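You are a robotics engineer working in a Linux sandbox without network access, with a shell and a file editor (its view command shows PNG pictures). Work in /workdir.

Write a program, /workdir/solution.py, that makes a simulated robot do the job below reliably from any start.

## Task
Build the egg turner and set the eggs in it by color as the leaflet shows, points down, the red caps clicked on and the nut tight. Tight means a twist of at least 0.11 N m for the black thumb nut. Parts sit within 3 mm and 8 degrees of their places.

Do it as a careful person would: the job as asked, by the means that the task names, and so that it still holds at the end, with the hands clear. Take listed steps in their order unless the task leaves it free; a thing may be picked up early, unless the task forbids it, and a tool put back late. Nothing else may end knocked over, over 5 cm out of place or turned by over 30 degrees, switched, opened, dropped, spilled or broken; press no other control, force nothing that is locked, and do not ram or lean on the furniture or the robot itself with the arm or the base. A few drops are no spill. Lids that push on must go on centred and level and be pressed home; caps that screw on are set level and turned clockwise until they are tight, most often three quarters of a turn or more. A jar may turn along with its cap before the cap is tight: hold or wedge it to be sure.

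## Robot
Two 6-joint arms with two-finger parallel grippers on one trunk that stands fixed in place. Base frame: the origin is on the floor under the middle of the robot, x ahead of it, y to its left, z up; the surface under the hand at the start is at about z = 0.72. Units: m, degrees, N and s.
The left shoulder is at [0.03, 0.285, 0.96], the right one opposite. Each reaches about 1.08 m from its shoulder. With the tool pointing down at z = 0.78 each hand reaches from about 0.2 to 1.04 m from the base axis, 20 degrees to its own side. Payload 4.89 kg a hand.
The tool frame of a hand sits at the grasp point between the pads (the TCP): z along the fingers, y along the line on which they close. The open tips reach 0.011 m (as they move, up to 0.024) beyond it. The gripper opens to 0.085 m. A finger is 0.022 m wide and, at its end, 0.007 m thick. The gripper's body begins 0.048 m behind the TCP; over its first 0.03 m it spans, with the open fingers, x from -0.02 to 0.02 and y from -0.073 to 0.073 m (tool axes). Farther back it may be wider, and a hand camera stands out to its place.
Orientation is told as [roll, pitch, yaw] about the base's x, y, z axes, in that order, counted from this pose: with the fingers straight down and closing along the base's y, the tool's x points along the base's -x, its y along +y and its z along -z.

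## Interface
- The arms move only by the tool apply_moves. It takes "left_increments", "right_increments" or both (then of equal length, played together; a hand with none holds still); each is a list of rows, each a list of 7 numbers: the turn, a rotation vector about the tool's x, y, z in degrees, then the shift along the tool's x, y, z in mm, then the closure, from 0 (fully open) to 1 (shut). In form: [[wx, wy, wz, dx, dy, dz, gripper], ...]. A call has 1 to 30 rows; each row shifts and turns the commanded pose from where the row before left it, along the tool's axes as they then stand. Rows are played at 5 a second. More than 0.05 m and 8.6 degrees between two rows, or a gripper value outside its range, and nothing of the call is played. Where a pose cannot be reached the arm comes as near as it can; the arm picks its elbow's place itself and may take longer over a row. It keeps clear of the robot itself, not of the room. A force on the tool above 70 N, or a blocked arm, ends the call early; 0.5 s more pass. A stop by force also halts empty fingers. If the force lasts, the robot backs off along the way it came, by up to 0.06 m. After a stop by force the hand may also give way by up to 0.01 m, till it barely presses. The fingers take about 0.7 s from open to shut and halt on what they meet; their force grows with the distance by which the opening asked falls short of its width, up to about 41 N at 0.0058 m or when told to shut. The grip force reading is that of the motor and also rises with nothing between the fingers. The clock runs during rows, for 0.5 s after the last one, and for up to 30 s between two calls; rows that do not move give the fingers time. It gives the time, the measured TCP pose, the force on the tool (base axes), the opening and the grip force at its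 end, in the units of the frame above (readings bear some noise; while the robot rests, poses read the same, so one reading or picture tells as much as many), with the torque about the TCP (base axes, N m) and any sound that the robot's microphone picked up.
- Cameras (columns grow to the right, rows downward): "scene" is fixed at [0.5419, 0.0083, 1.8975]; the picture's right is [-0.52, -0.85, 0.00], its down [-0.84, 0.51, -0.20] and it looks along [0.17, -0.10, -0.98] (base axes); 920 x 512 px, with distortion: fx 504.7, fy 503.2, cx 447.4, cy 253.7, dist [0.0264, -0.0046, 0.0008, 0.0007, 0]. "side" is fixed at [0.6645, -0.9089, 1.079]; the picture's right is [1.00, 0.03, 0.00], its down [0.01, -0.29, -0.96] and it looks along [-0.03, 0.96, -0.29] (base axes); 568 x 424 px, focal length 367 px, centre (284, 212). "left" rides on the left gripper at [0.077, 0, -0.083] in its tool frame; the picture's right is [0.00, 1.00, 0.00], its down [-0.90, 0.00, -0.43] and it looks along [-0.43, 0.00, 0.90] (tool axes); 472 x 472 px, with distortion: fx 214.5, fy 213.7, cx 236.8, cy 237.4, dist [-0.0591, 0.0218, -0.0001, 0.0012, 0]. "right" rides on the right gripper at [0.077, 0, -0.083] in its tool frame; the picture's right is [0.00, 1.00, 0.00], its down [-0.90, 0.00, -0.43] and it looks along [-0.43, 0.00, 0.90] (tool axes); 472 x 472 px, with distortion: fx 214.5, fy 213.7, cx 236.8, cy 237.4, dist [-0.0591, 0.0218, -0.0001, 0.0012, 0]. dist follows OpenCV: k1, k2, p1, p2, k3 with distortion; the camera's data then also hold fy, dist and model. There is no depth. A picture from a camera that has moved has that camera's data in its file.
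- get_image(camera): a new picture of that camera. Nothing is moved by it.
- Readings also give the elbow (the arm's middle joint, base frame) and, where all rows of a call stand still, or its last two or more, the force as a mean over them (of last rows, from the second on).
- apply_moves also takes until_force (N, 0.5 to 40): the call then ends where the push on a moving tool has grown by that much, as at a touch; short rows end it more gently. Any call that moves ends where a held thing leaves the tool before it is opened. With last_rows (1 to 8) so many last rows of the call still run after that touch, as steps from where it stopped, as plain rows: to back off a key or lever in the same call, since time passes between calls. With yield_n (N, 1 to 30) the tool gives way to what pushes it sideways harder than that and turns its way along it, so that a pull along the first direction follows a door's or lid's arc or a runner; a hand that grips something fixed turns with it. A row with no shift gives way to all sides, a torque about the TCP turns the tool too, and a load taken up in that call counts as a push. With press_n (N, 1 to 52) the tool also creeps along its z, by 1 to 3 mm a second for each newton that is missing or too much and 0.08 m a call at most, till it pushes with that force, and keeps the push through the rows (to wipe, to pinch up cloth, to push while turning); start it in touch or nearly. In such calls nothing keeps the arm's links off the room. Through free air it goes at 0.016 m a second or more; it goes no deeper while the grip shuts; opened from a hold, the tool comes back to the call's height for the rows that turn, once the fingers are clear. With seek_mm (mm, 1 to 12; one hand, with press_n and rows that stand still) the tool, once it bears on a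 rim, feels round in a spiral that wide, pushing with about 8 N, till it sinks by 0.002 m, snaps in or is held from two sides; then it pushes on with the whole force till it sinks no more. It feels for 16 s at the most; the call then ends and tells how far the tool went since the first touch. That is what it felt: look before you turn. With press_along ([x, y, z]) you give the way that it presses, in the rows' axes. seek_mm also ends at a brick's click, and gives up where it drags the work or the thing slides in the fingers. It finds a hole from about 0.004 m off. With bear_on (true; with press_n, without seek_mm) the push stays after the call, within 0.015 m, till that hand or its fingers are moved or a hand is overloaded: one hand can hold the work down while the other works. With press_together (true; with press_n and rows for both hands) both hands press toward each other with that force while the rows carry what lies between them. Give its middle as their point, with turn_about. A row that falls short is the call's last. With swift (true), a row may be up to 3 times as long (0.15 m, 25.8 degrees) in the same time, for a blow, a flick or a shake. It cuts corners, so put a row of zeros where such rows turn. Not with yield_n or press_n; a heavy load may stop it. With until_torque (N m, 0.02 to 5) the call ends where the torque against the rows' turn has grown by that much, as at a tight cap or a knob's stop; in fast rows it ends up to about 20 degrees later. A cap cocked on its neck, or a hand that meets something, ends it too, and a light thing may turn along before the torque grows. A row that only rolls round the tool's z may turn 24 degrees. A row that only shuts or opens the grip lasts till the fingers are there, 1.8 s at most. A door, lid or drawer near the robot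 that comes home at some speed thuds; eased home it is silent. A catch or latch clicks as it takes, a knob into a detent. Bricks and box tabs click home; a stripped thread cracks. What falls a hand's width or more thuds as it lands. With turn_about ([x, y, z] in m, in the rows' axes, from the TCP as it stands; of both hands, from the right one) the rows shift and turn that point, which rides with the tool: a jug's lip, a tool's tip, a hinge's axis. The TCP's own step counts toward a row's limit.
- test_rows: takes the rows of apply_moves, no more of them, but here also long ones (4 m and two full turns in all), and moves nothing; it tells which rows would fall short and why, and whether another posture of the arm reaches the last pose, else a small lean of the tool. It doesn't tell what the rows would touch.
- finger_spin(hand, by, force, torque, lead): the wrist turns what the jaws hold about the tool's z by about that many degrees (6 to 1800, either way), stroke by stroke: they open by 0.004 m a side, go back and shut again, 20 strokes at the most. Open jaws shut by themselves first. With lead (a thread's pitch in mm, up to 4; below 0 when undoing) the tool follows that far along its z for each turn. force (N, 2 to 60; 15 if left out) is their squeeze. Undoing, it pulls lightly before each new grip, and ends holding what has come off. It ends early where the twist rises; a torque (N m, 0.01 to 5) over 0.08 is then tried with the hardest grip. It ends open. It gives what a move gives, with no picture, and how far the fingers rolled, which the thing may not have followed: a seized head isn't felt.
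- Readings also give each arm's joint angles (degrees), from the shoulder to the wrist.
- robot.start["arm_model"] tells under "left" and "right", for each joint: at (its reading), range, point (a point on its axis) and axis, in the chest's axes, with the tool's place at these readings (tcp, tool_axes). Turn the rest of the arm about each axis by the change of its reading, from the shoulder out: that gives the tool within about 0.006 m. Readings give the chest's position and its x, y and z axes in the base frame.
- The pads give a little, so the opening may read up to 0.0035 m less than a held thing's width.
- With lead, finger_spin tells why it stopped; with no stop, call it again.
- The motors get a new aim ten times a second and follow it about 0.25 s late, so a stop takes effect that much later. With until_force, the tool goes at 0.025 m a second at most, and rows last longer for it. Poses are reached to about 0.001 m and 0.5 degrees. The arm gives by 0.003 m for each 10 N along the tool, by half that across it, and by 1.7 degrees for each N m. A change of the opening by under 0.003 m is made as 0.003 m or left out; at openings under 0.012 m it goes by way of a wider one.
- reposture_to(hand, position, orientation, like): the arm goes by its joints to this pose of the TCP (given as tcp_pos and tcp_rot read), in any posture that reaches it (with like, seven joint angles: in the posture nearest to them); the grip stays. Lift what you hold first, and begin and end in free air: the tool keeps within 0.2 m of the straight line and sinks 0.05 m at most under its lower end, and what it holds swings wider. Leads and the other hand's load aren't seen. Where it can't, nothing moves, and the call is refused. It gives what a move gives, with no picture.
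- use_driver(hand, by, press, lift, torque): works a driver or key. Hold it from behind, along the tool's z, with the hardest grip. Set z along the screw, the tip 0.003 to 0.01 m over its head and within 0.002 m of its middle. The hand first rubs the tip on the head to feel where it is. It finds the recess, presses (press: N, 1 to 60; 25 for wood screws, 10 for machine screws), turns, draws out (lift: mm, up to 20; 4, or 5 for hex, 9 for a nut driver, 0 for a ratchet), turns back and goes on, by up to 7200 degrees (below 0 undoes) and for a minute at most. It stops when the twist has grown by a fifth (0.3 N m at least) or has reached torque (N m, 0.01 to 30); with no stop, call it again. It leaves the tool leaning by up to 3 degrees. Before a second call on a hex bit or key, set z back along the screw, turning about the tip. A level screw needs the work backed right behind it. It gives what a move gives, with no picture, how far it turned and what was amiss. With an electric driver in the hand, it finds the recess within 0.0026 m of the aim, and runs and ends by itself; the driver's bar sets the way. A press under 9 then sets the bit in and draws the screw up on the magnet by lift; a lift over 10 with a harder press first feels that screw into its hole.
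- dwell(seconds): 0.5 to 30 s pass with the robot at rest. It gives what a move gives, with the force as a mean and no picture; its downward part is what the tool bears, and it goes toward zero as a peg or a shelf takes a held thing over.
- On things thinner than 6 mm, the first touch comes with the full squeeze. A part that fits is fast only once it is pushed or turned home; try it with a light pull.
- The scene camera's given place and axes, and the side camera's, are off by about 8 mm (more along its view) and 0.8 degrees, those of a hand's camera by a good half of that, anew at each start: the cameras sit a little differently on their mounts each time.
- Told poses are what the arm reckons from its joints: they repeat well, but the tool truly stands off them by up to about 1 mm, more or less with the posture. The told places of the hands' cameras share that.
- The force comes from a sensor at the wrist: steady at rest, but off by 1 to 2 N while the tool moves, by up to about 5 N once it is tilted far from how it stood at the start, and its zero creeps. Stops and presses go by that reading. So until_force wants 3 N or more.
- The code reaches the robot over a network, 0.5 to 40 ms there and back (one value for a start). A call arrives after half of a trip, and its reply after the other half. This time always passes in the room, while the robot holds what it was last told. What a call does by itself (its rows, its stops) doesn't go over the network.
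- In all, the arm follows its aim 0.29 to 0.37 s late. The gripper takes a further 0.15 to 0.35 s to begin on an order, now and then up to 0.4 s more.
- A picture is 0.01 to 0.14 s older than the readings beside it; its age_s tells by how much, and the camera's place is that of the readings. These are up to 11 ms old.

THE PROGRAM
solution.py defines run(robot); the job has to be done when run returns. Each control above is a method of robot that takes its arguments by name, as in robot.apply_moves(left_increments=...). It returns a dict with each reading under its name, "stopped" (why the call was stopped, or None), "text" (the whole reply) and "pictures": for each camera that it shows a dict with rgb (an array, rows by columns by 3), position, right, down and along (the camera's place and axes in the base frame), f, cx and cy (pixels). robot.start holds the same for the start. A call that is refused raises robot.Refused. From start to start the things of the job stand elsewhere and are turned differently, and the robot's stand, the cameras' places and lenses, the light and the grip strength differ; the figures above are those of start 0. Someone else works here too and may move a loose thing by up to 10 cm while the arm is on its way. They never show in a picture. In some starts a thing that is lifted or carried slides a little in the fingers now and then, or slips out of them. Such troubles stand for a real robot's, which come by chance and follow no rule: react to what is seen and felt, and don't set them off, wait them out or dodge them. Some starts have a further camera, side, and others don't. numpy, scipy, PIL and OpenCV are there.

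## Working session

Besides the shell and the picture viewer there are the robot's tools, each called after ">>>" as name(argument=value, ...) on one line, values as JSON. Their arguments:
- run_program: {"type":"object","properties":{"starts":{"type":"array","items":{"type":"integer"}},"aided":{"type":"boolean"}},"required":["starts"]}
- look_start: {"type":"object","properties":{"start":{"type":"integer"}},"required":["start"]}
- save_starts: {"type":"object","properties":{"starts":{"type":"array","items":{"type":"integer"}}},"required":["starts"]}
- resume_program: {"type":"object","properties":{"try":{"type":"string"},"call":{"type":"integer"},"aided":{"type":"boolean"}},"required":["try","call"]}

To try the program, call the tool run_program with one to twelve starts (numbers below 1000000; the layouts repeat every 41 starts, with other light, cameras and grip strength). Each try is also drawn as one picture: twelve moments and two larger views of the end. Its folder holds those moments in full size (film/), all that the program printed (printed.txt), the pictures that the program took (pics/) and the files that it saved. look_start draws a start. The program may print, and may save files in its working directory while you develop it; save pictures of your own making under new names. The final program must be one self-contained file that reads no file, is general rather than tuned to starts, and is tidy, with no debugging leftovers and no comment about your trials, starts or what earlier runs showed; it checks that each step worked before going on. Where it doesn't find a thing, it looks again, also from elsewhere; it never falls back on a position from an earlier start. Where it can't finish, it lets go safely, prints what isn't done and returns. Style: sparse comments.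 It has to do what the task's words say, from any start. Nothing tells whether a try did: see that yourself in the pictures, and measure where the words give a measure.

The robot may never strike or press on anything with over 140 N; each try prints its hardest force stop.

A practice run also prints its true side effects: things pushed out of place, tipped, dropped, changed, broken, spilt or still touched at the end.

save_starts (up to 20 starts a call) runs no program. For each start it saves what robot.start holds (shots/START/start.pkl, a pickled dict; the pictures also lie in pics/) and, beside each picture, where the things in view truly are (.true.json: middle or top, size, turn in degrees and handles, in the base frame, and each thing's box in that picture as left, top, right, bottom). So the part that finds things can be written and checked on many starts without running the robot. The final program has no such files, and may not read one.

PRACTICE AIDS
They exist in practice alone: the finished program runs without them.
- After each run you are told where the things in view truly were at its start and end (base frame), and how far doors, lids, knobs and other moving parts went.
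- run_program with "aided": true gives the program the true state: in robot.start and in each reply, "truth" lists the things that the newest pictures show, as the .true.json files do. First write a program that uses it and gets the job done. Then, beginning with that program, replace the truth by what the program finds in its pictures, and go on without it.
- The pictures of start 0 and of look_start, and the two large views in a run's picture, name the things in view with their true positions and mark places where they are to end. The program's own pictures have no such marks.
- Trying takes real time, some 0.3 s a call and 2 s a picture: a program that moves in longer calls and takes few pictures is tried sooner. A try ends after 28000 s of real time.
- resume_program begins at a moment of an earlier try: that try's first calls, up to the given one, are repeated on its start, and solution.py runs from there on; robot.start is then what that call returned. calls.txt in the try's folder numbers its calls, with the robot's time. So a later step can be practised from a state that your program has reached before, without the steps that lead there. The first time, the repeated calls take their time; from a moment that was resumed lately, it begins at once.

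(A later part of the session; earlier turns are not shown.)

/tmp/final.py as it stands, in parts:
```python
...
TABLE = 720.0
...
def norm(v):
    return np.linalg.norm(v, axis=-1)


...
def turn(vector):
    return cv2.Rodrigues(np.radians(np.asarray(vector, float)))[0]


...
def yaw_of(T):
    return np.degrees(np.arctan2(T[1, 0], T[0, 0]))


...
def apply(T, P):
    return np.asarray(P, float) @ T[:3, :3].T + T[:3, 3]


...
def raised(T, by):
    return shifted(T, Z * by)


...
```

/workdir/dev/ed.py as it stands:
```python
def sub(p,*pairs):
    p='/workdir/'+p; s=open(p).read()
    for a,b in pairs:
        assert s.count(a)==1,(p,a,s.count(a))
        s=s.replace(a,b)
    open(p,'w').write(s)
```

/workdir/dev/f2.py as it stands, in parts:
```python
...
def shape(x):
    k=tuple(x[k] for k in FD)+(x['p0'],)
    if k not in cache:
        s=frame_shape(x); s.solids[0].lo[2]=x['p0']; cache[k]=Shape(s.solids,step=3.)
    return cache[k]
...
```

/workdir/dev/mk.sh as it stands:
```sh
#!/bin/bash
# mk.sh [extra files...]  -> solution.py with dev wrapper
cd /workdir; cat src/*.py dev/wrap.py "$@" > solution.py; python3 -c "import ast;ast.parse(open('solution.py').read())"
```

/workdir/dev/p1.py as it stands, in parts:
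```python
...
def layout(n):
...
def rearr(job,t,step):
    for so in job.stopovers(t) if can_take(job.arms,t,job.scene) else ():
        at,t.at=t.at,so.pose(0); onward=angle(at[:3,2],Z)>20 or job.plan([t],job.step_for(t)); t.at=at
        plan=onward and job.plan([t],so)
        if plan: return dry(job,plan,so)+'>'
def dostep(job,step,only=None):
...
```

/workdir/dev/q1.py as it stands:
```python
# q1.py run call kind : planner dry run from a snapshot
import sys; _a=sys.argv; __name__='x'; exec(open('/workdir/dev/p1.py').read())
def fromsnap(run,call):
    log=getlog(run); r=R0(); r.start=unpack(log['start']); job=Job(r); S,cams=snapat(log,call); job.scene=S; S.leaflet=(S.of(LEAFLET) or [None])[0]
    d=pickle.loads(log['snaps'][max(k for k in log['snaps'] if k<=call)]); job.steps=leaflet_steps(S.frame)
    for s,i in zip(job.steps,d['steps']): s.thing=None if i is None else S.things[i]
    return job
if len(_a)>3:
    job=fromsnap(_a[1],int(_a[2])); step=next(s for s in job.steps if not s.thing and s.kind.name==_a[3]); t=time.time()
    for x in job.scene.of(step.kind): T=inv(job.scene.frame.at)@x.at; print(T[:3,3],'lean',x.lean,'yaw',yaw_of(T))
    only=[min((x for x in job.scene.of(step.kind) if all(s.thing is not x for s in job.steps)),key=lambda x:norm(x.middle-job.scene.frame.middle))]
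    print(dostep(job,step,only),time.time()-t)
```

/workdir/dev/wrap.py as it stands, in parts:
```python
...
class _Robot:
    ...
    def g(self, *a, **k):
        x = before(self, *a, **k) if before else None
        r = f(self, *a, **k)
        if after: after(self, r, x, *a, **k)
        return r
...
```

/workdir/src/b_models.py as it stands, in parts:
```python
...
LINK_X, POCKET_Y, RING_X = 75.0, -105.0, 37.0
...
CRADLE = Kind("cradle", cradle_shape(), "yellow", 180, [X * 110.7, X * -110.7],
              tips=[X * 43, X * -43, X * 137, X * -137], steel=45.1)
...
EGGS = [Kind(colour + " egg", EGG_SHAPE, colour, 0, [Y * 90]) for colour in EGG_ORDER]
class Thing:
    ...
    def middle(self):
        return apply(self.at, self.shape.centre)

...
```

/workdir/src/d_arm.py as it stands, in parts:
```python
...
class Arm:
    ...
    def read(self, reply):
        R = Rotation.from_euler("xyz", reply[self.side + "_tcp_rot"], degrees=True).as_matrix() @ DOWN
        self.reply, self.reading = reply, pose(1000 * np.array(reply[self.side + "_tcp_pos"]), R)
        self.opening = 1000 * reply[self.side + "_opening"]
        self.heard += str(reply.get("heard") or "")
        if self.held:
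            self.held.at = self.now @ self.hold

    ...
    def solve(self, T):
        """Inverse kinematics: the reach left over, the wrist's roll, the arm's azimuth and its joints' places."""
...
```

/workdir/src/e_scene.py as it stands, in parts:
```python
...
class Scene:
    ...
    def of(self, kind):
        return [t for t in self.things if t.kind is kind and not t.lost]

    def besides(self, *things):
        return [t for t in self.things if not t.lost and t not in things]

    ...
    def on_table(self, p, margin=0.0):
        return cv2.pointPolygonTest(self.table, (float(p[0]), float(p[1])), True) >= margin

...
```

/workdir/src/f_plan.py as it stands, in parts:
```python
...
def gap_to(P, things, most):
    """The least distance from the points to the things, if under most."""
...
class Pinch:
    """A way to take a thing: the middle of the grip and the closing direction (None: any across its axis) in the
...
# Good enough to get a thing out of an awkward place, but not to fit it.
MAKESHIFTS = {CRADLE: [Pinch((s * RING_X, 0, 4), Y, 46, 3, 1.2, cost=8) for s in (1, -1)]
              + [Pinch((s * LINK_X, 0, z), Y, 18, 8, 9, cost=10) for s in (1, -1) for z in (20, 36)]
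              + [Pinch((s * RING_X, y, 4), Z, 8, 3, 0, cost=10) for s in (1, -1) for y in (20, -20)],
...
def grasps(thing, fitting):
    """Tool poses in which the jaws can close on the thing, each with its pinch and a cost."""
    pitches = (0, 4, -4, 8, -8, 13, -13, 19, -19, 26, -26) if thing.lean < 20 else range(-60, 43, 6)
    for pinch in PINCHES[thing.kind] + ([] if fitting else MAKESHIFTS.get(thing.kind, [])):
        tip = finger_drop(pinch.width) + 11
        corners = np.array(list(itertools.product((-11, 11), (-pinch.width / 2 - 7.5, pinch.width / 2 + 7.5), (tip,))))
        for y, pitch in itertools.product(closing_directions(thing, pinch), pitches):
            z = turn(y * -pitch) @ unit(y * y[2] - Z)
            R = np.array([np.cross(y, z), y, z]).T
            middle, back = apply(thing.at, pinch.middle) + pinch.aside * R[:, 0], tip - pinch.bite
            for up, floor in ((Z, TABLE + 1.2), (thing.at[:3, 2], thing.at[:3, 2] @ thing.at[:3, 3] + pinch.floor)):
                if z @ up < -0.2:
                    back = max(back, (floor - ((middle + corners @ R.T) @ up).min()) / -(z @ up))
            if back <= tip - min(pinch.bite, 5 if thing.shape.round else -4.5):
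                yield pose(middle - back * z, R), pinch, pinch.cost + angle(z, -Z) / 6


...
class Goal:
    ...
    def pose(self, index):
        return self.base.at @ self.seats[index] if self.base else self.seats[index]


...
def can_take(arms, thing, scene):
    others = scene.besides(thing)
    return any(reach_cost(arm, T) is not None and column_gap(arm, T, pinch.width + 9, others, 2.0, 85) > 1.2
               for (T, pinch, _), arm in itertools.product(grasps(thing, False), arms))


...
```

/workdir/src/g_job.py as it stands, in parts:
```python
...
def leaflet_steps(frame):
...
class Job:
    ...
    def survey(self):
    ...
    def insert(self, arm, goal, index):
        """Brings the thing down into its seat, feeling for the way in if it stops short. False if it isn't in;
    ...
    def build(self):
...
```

```bash
cd /workdir; cat > dev/mv.py <<'E'
# mv.py "[layouts]" [full]: shift each part by up to 100 mm and see whether the planner still copes
import sys; _a=sys.argv; __name__='x'; exec(open('/workdir/dev/p1.py').read())
IM=[]; tot=collections.Counter(); bad=collections.Counter()
for n in eval(_a[1]):
    job,ok=layout(n); S=job.scene; job.steps=leaflet_steps(S.frame); rng=np.random.default_rng(n); out=[]
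    for step in job.steps:
        for k in range(2):
            L=[t for t in S.of(step.kind) if t.kind in EGGS and t.lean>20]
            if L: rearr(job,L[0],step)
    for step in job.steps:
        keep=[(t,t.at,t.base) for t in S.things]; arms=[(a,a.reading) for a in job.arms]; act=job.active
        dostep(job,step); thing=step.thing
        if thing is None: out.append(step.name+' BASEFAIL'); break
        after=[(t,t.at,t.base) for t in S.things]; home=next(at for t,at,_ in keep if t is thing)
        for k in range(8):
            for t,at,b in keep: t.at,t.base=at,b
            step.thing=None; thing.base=None; a=rng.uniform(0,2*np.pi); r=rng.uniform(50,100)
            T=pose(home[:3,3]+(r*np.cos(a),r*np.sin(a),0),turn(Z*rng.uniform(-15,15))@home[:3,:3])
            if thing.kind in EGGS: T[2,3]=TABLE+28.5
            P=apply(raised(T,0.6),thing.shape.points)
            if gap_to(P,S.besides(thing),50.)<6 or not all(S.on_table(q,5) for q in P[::40]): continue
            thing.at=T; tot[thing.kind.name]+=1
            res='' if can_take(job.arms,thing,S) else 'NOTAKE'
            if not res and len(_a)>2 and 'FAIL' in dostep(job,step,[thing]): res='NOPLAN'
            if res:
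                thing.at=T; bad[thing.kind.name]+=1; c=thing.middle
                nb=[t.kind.name for t in S.besides(thing) if gap_to(thing.points,[t],25.)<25]
                out.append(f'{res} {thing.kind.name} {c[:2].round()} yaw {yaw_of(T):.0f} r {min(norm((c-a.shoulder)[:2]) for a in job.arms):.0f} {nb};')
        for t,at,b in after: t.at,t.base=at,b
        step.thing=thing
    print(n,*out,flush=True)
print(dict(tot),dict(bad))
E
(timeout 570 python3 dev/mv.py "range(0,40,2)" > /tmp/o1.txt 2>&1 &); timeout 570 python3 dev/mv.py "range(1,40,2)" > /tmp/o2.txt 2>&1; sleep 5; cat /tmp/o1.txt /tmp/o2.txt
```

```text
0 NOTAKE motor [1089. -312.] yaw 106 r 1035 []; NOTAKE motor [1108. -332.] yaw 83 r 1052 []; NOTAKE cap [907. -30.] yaw -83 r 932 ['frame', 'cradle'];
2
4
6
8
10
12
14
16
18 NOTAKE motor [1060. -120.] yaw 1 r 1044 [];
20
22
24
26
28
30
32 NOTAKE cradle [967. 211.] yaw 83 r 931 ['leaflet'];
34
36 NOTAKE blue egg [1070. -179.] yaw 150 r 1038 ['leaflet']; NOTAKE blue egg [1073. -204.] yaw 165 r 1036 [];
38 NOTAKE cradle [1004.  335.] yaw -106 r 948 []; NOTAKE cradle [1039.  427.] yaw -99 r 979 [];
{'cradle': 282, 'motor': 119, 'link bar': 142, 'cap': 298, 'thumb nut': 138, 'brown egg': 151, 'blue egg': 166, 'white egg': 115} {'motor': 3, 'cap': 1, 'cradle': 3, 'blue egg': 2}
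1
3 NOTAKE motor [1082. -269.] yaw -176 r 1034 [];
5
7
9
11
13
15
17 NOTAKE cap [1031.  -28.] yaw 70 r 1047 ['leaflet'];
19
21
23
25 NOTAKE cap [900.   2.] yaw 143 r 938 ['frame'];
27
29
31
33
35
37
39
{'cradle': 287, 'motor': 128, 'link bar': 137, 'cap': 265, 'thumb nut': 131, 'brown egg': 177, 'blue egg': 185, 'white egg': 104} {'motor': 1, 'cap': 2}
```

```bash
cd /workdir; cat > /tmp/e.py <<'E'
import sys; sys.path.insert(0,'dev')
from ed import sub
sub('src/f_plan.py',
('''MAKESHIFTS = {CRADLE: [Pinch((s * RING_X, 0, 4), Y, 46, 3, 1.2, cost=8) for s in (1, -1)]
''','''MAKESHIFTS = {CRADLE: [Pinch((s * RING_X, 0, 4), turn(Z * yaw) @ Y, 46, 3, 1.2, cost=8 + abs(yaw) / 15)
                       for s in (1, -1) for yaw in (0, 25, -25, 45, -45)]
'''),
('''    pitches = (0, 4, -4, 8, -8, 13, -13, 19, -19, 26, -26) if thing.lean < 20 else range(-60, 43, 6)
''','''    leans = (4, 8, 13, 19, 26) + (() if fitting else (33, 40, 47))
    pitches = [0] + [s * lean for lean in leans for s in (1, -1)] if thing.lean < 20 else range(-60, 43, 6)
'''))
E
python3 /tmp/e.py; cat > /tmp/x.py <<'E'
import sys; sys.argv=['x']; exec(open('/workdir/dev/q1.py').read())
job=fromsnap('029_start1067',87); step=job.steps[2]; t=[c for c in job.scene.of(CRADLE) if c.middle[0]>950][0]
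_dry=dry
def dry(job,p,g):
    print(p.cost,p.pinch.middle,p.pinch.across,p.opening,'grasp',p.grasp[:3,3],'z',p.grasp[:3,2],'slack',p.arm.solve(p.grasp)[0],g.pose(0)[:3,3]); return _dry(job,p,g)
t0=time.time(); print(dostep(job,step,[t]),time.time()-t0)
E
python3 /tmp/x.py; (timeout 500 python3 dev/mv.py "[0,18,32,3]" full > /tmp/o1.txt 2>&1 &); timeout 500 python3 dev/mv.py "[36,38,17,25]" full > /tmp/o2.txt 2>&1; sleep 30; cat /tmp/o1.txt /tmp/o2.txt
```

```text
16.829780051042956 [37.  0.  4.] [0.71 0.71 0.  ] 62 grasp [993.59 319.2  744.49] z [ 0.11  0.09 -0.99] slack 10.729318935356673 [505.  -5. 720.]
1.934491169089236 [0. 0. 4.] [0. 1. 0.] 30 grasp [505.    -5.   745.68] z [ 0.  0. -1.] slack 255.0 [790.02 105.2  740.16]
L8/8>L 0.5309462547302246
0
18
32
3
{'cradle': 50, 'motor': 30, 'link bar': 32, 'cap': 55, 'thumb nut': 27, 'brown egg': 36, 'blue egg': 30, 'white egg': 34} {}
36
38
17
25 NOTAKE cap [900.   2.] yaw 143 r 938 ['frame'];
{'cradle': 62, 'motor': 23, 'link bar': 30, 'cap': 60, 'thumb nut': 30, 'brown egg': 29, 'blue egg': 45, 'white egg': 28} {'cap': 1}
```

```bash
cd /workdir; cat > /tmp/res.py <<'E'
RESUME=('029_start1067',87)
def _w(job):
    job.survey(); job.steps[3:]=[]; job.build()
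Job.work=_w
E
dev/mk.sh /tmp/res.py; (timeout 3000 python3 dev/mv.py "range(40)" full > /tmp/o1.txt 2>&1 &)
```

```text
(no output)
```

>>> resume_program(try="029_start1067", call=87, aided=true)

```text
start 1067: the program ran to its end; ended at 376 s after 102 calls; force stops 0; side effects: none; picture: runs/030_start1067/film.png
truly, at the start (base frame, m): yellow egg cradle middle [0.931, 0.246, 0.752], turned -6.0 degrees; yellow egg cradle middle [0.72, 0.215, 0.752], turned 96.0 degrees; yellow egg cradle middle [0.882, 0.391, 0.752], turned -92.0 degrees; turner motor middle [0.906, -0.319, 0.758], turned 82.0 degrees; blue link bar middle [0.663, 0.457, 0.731], turned -153.0 degrees; brown setting egg middle [0.803, -0.295, 0.758], turned -90.0 degrees; brown setting egg middle [0.546, -0.284, 0.748], turned -167.0 degrees; blue setting egg middle [0.728, -0.22, 0.758], turned -90.0 degrees; blue setting egg middle [0.803, -0.37, 0.758], turned -90.0 degrees; white setting egg middle [0.868, -0.228, 0.748], turned 8.0 degrees; white setting egg middle [0.593, -0.362, 0.741], turned 171.0 degrees; red pin cap middle [0.948, 0.049, 0.728], turned -92.0 degrees; red pin cap middle [0.929, -0.118, 0.728], turned 47.0 degrees; red pin cap middle [0.954, -0.173, 0.728], turned 14.0 degrees; black thumb nut middle [0.735, -0.527, 0.727], turned 18.0 degrees; six-cup egg board middle [0.765, -0.295, 0.732], turned -90.0 degrees
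truly, at the end (base frame, m): yellow egg cradle middle [0.79, 0.105, 0.772], turned -90.0 degrees; yellow egg cradle middle [0.79, 0.035, 0.772], turned -90.0 degrees; yellow egg cradle middle [0.791, -0.035, 0.772], turned -90.0 degrees; turner motor middle [0.906, -0.319, 0.758], turned 82.0 degrees; blue link bar middle [0.663, 0.457, 0.731], turned -153.0 degrees; brown setting egg middle [0.803, -0.295, 0.758], turned -90.0 degrees; brown setting egg middle [0.546, -0.284, 0.748], turned -167.0 degrees; blue setting egg middle [0.728, -0.22, 0.758], turned -90.0 degrees; blue setting egg middle [0.803, -0.37, 0.758], turned -90.0 degrees; white setting egg middle [0.868, -0.228, 0.748], turned 8.0 degrees; white setting egg middle [0.802, -0.22, 0.758], turned 178.0 degrees; red pin cap middle [0.948, 0.049, 0.728], turned -92.0 degrees; red pin cap middle [0.929, -0.118, 0.728], turned 47.0 degrees; red pin cap middle [0.954, -0.173, 0.728], turned 14.0 degrees; black thumb nut middle [0.735, -0.527, 0.727], turned 18.0 degrees
cradle 3: the cradle slipped out
cradle 3: the cradle slipped out
the egg turner is built and loaded
```

```bash
cd /workdir; sed 's/ *|* *stops so far.*//' runs/030_start1067/trace.txt | grep -v "  fit " | cut -c1-190; cat /tmp/o1.txt | tr '\n' ' '
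```

```text
[0 191.2] === ATTEMPT cradle 3
[0 191.2] == REARRANGE cradle [991.7  284.17 752.11] lean 0
[2 196.8]  pick left cost 15.7 at [985.94 252.   745.12] lean 13 roll -72 thing lean 0
[3 196.8]    apply_moves {'until_force': 5} z 744.4 F [-0.4, 0.5, 0.2] open 0.062 
[7 204.8]  gripped 45.2 force 36.7
[12 213.1]  lined up True cradle [-284.66   -6.35    8.76] lean [0.25 0.21] yaw 60.2
[13 213.1]    apply_moves {'until_force': 5} z 744.5 F [0.4, 0.2, 0.4] open 0.0452 stopped in row 8 (left hand): the force on the tool changed by as much
[13 215.3]  lowered to 0.1 cradle [-284.07   -6.24    0.13] lean [ 0.23 -0.09] yaw 60.3
[13 215.3]  inserted True cradle [-284.07   -6.24    0.13] lean [ 0.23 -0.09] yaw 60.3
[16 217.9]  put cradle [-284.4    -6.31    0.16] lean [ 0.06 -0.09] yaw 60.3
[16 217.9] === ATTEMPT cradle 3
[18 220.2]  pick left cost 2.6 at [505.49  -5.17 745.85] lean 0 roll -89 thing lean 0
[19 220.2]    apply_moves {'until_force': 5} z 745.8 F [0.0, 0.1, 0.7] open 0.03 
[23 227.3]  gripped 14.0 force 36.8
[24 227.3]    apply_moves {} z 847.4 F [0.5, -0.1, -0.1] open 0.0 heard: thud | stopped in row 7 (left hand): the held thing left the tool; the commanded pose is now the measured one
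[25 231.0]  search [638.92  46.11 853.47] ['cradle']
[31 240.0]   add cradle [639.44 -42.25 735.98] lean 103 yaw 65
[31 240.0] !!! MISHAP the cradle slipped out
[31 240.0] === ATTEMPT cradle 3
[31 240.0] == REARRANGE cradle [639.44 -42.25 735.98] lean 103
[33 254.5]  pick left cost 10.2 at [618.36 -32.75 763.16] lean 13 roll 93 thing lean 103
[34 254.5]    apply_moves {'until_force': 5} z 763.0 F [0.4, -0.3, 0.8] open 0.0244 
[38 261.9]  gripped 8.8 force 36.6
[43 269.1]  lined up True cradle [-285.07   -6.64   23.75] lean [21.36 37.28] yaw 60.1
[44 269.1]    apply_moves {'until_force': 5} z 756.2 F [-0.9, 2.1, 0.4] open 0.0088 stopped in row 7 (left hand): the force on the tool changed by as much
[44 270.9]  lowered to 3.2 cradle [-285.23   -6.53   18.77] lean [21.38 37.15] yaw 60.1
[44 270.9]  inserted True cradle [-285.23   -6.53   18.77] lean [21.38 37.15] yaw 60.1
[47 273.6]  search [523.88 -15.94 759.07] ['cradle']
[53 284.1]   add cradle [514.27  -9.5  752.38] lean 0 yaw 57
[53 284.1]  put cradle [-275.93  -10.56    0.33] lean [-0.  -0.1] yaw 57.5
[53 284.1] === ATTEMPT cradle 3
[55 295.5]  pick left cost 2.6 at [514.14  -9.46 745.99] lean 0 roll -92 thing lean 0
[56 295.5]    apply_moves {'until_force': 5} z 745.8 F [0.3, 0.3, 0.5] open 0.0304 
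[60 302.6]  gripped 14.0 force 36.5
[61 302.6]    apply_moves {} z 846.9 F [0.3, 0.2, -0.1] open 0.0 stopped in row 11 (left hand): the held thing left the tool; the commanded pose is now the measured one
[62 307.0]  search [772.18  98.2  853.33] ['cradle']
[68 317.0]   add cradle [783.75  78.45 787.12] lean 22 yaw 19
[68 317.0] !!! MISHAP the cradle slipped out
[68 317.0] === ATTEMPT cradle 3
[68 317.0] == REARRANGE cradle [783.75  78.45 787.12] lean 22
[70 328.3]  pick left cost 4.8 at [776.07  75.74 785.75] lean 6 roll 34 thing lean 22
[71 328.3]    apply_moves {'until_force': 5} z 785.1 F [0.2, -0.1, 0.1] open 0.03 
[75 335.7]  gripped 14.0 force 36.6
[80 342.4]  lined up True cradle [-285.46   -6.27    8.46] lean [ 0.02 -0.06] yaw -119.8
[81 342.4]    apply_moves {'until_force': 5} z 747.5 F [0.6, 0.0, -0.1] open 0.014 stopped in row 8 (left hand): the force on the tool changed by as much
[81 344.6]  lowered to 0.4 cradle [-284.77   -5.58    0.26] lean [ 0.02 -0.06] yaw -119.8
[81 344.6]  inserted True cradle [-284.77   -5.58    0.26] lean [ 0.02 -0.06] yaw -119.8
[84 347.2]  put cradle [-284.99   -5.28    0.01] lean [-0. -0.] yaw 60.1
[84 347.2] === ATTEMPT cradle 3
[86 348.8]  pick left cost 1.3 at [504.99  -5.15 745.81] lean 0 roll 91 thing lean 0
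[87 348.8]    apply_moves {'until_force': 5} z 745.2 F [0.4, 0.0, 0.8] open 0.0296 
[91 355.7]  gripped 14.0 force 37.0
[96 362.5]  lined up True cradle [  0.16 104.54  64.43] lean [-0.12  0.06] yaw -0.1
[97 362.5]    apply_moves {'until_force': 5} z 765.2 F [0.4, -0.3, 1.0] open 0.014 stopped in row 20 (left hand): the force on the tool changed by as muc
[97 367.1]  lowered to -0.2 cradle [ -0.02 105.51  19.83] lean [ 0.08 -0.04] yaw 0.1
[98 367.1]  inserted True cradle [  0.23 105.42  19.97] lean [ 0.1  -0.05] yaw 0.0
[101 370.0]  put cradle [ -0.1  105.53  20.02] lean [0.12 0.14] yaw 0.1
[102 375.5] END cpu 43
0 1 2 3 4 5 6 7 8 9 10 11 12 13 14 15 16 17 18 19 20 
```

```bash
cd /workdir; dev/mk.sh; for i in $(seq 56); do pgrep -f dev/mv.py >/dev/null || break; sleep 10; done; cat /tmp/o1.txt | tr '\n' ' '
```

```text
0 1 2 3 4 5 6 7 8 9 10 11 12 13 14 15 16 17 18 19 20 21 22 23 24 25 NOTAKE cap [900.   2.] yaw 143 r 938 ['frame']; 26 NOTAKE cap [1062.  -44.] yaw 84 r 1070 ['leaflet']; 27 28 29 30 31 32 33 34 35 
```

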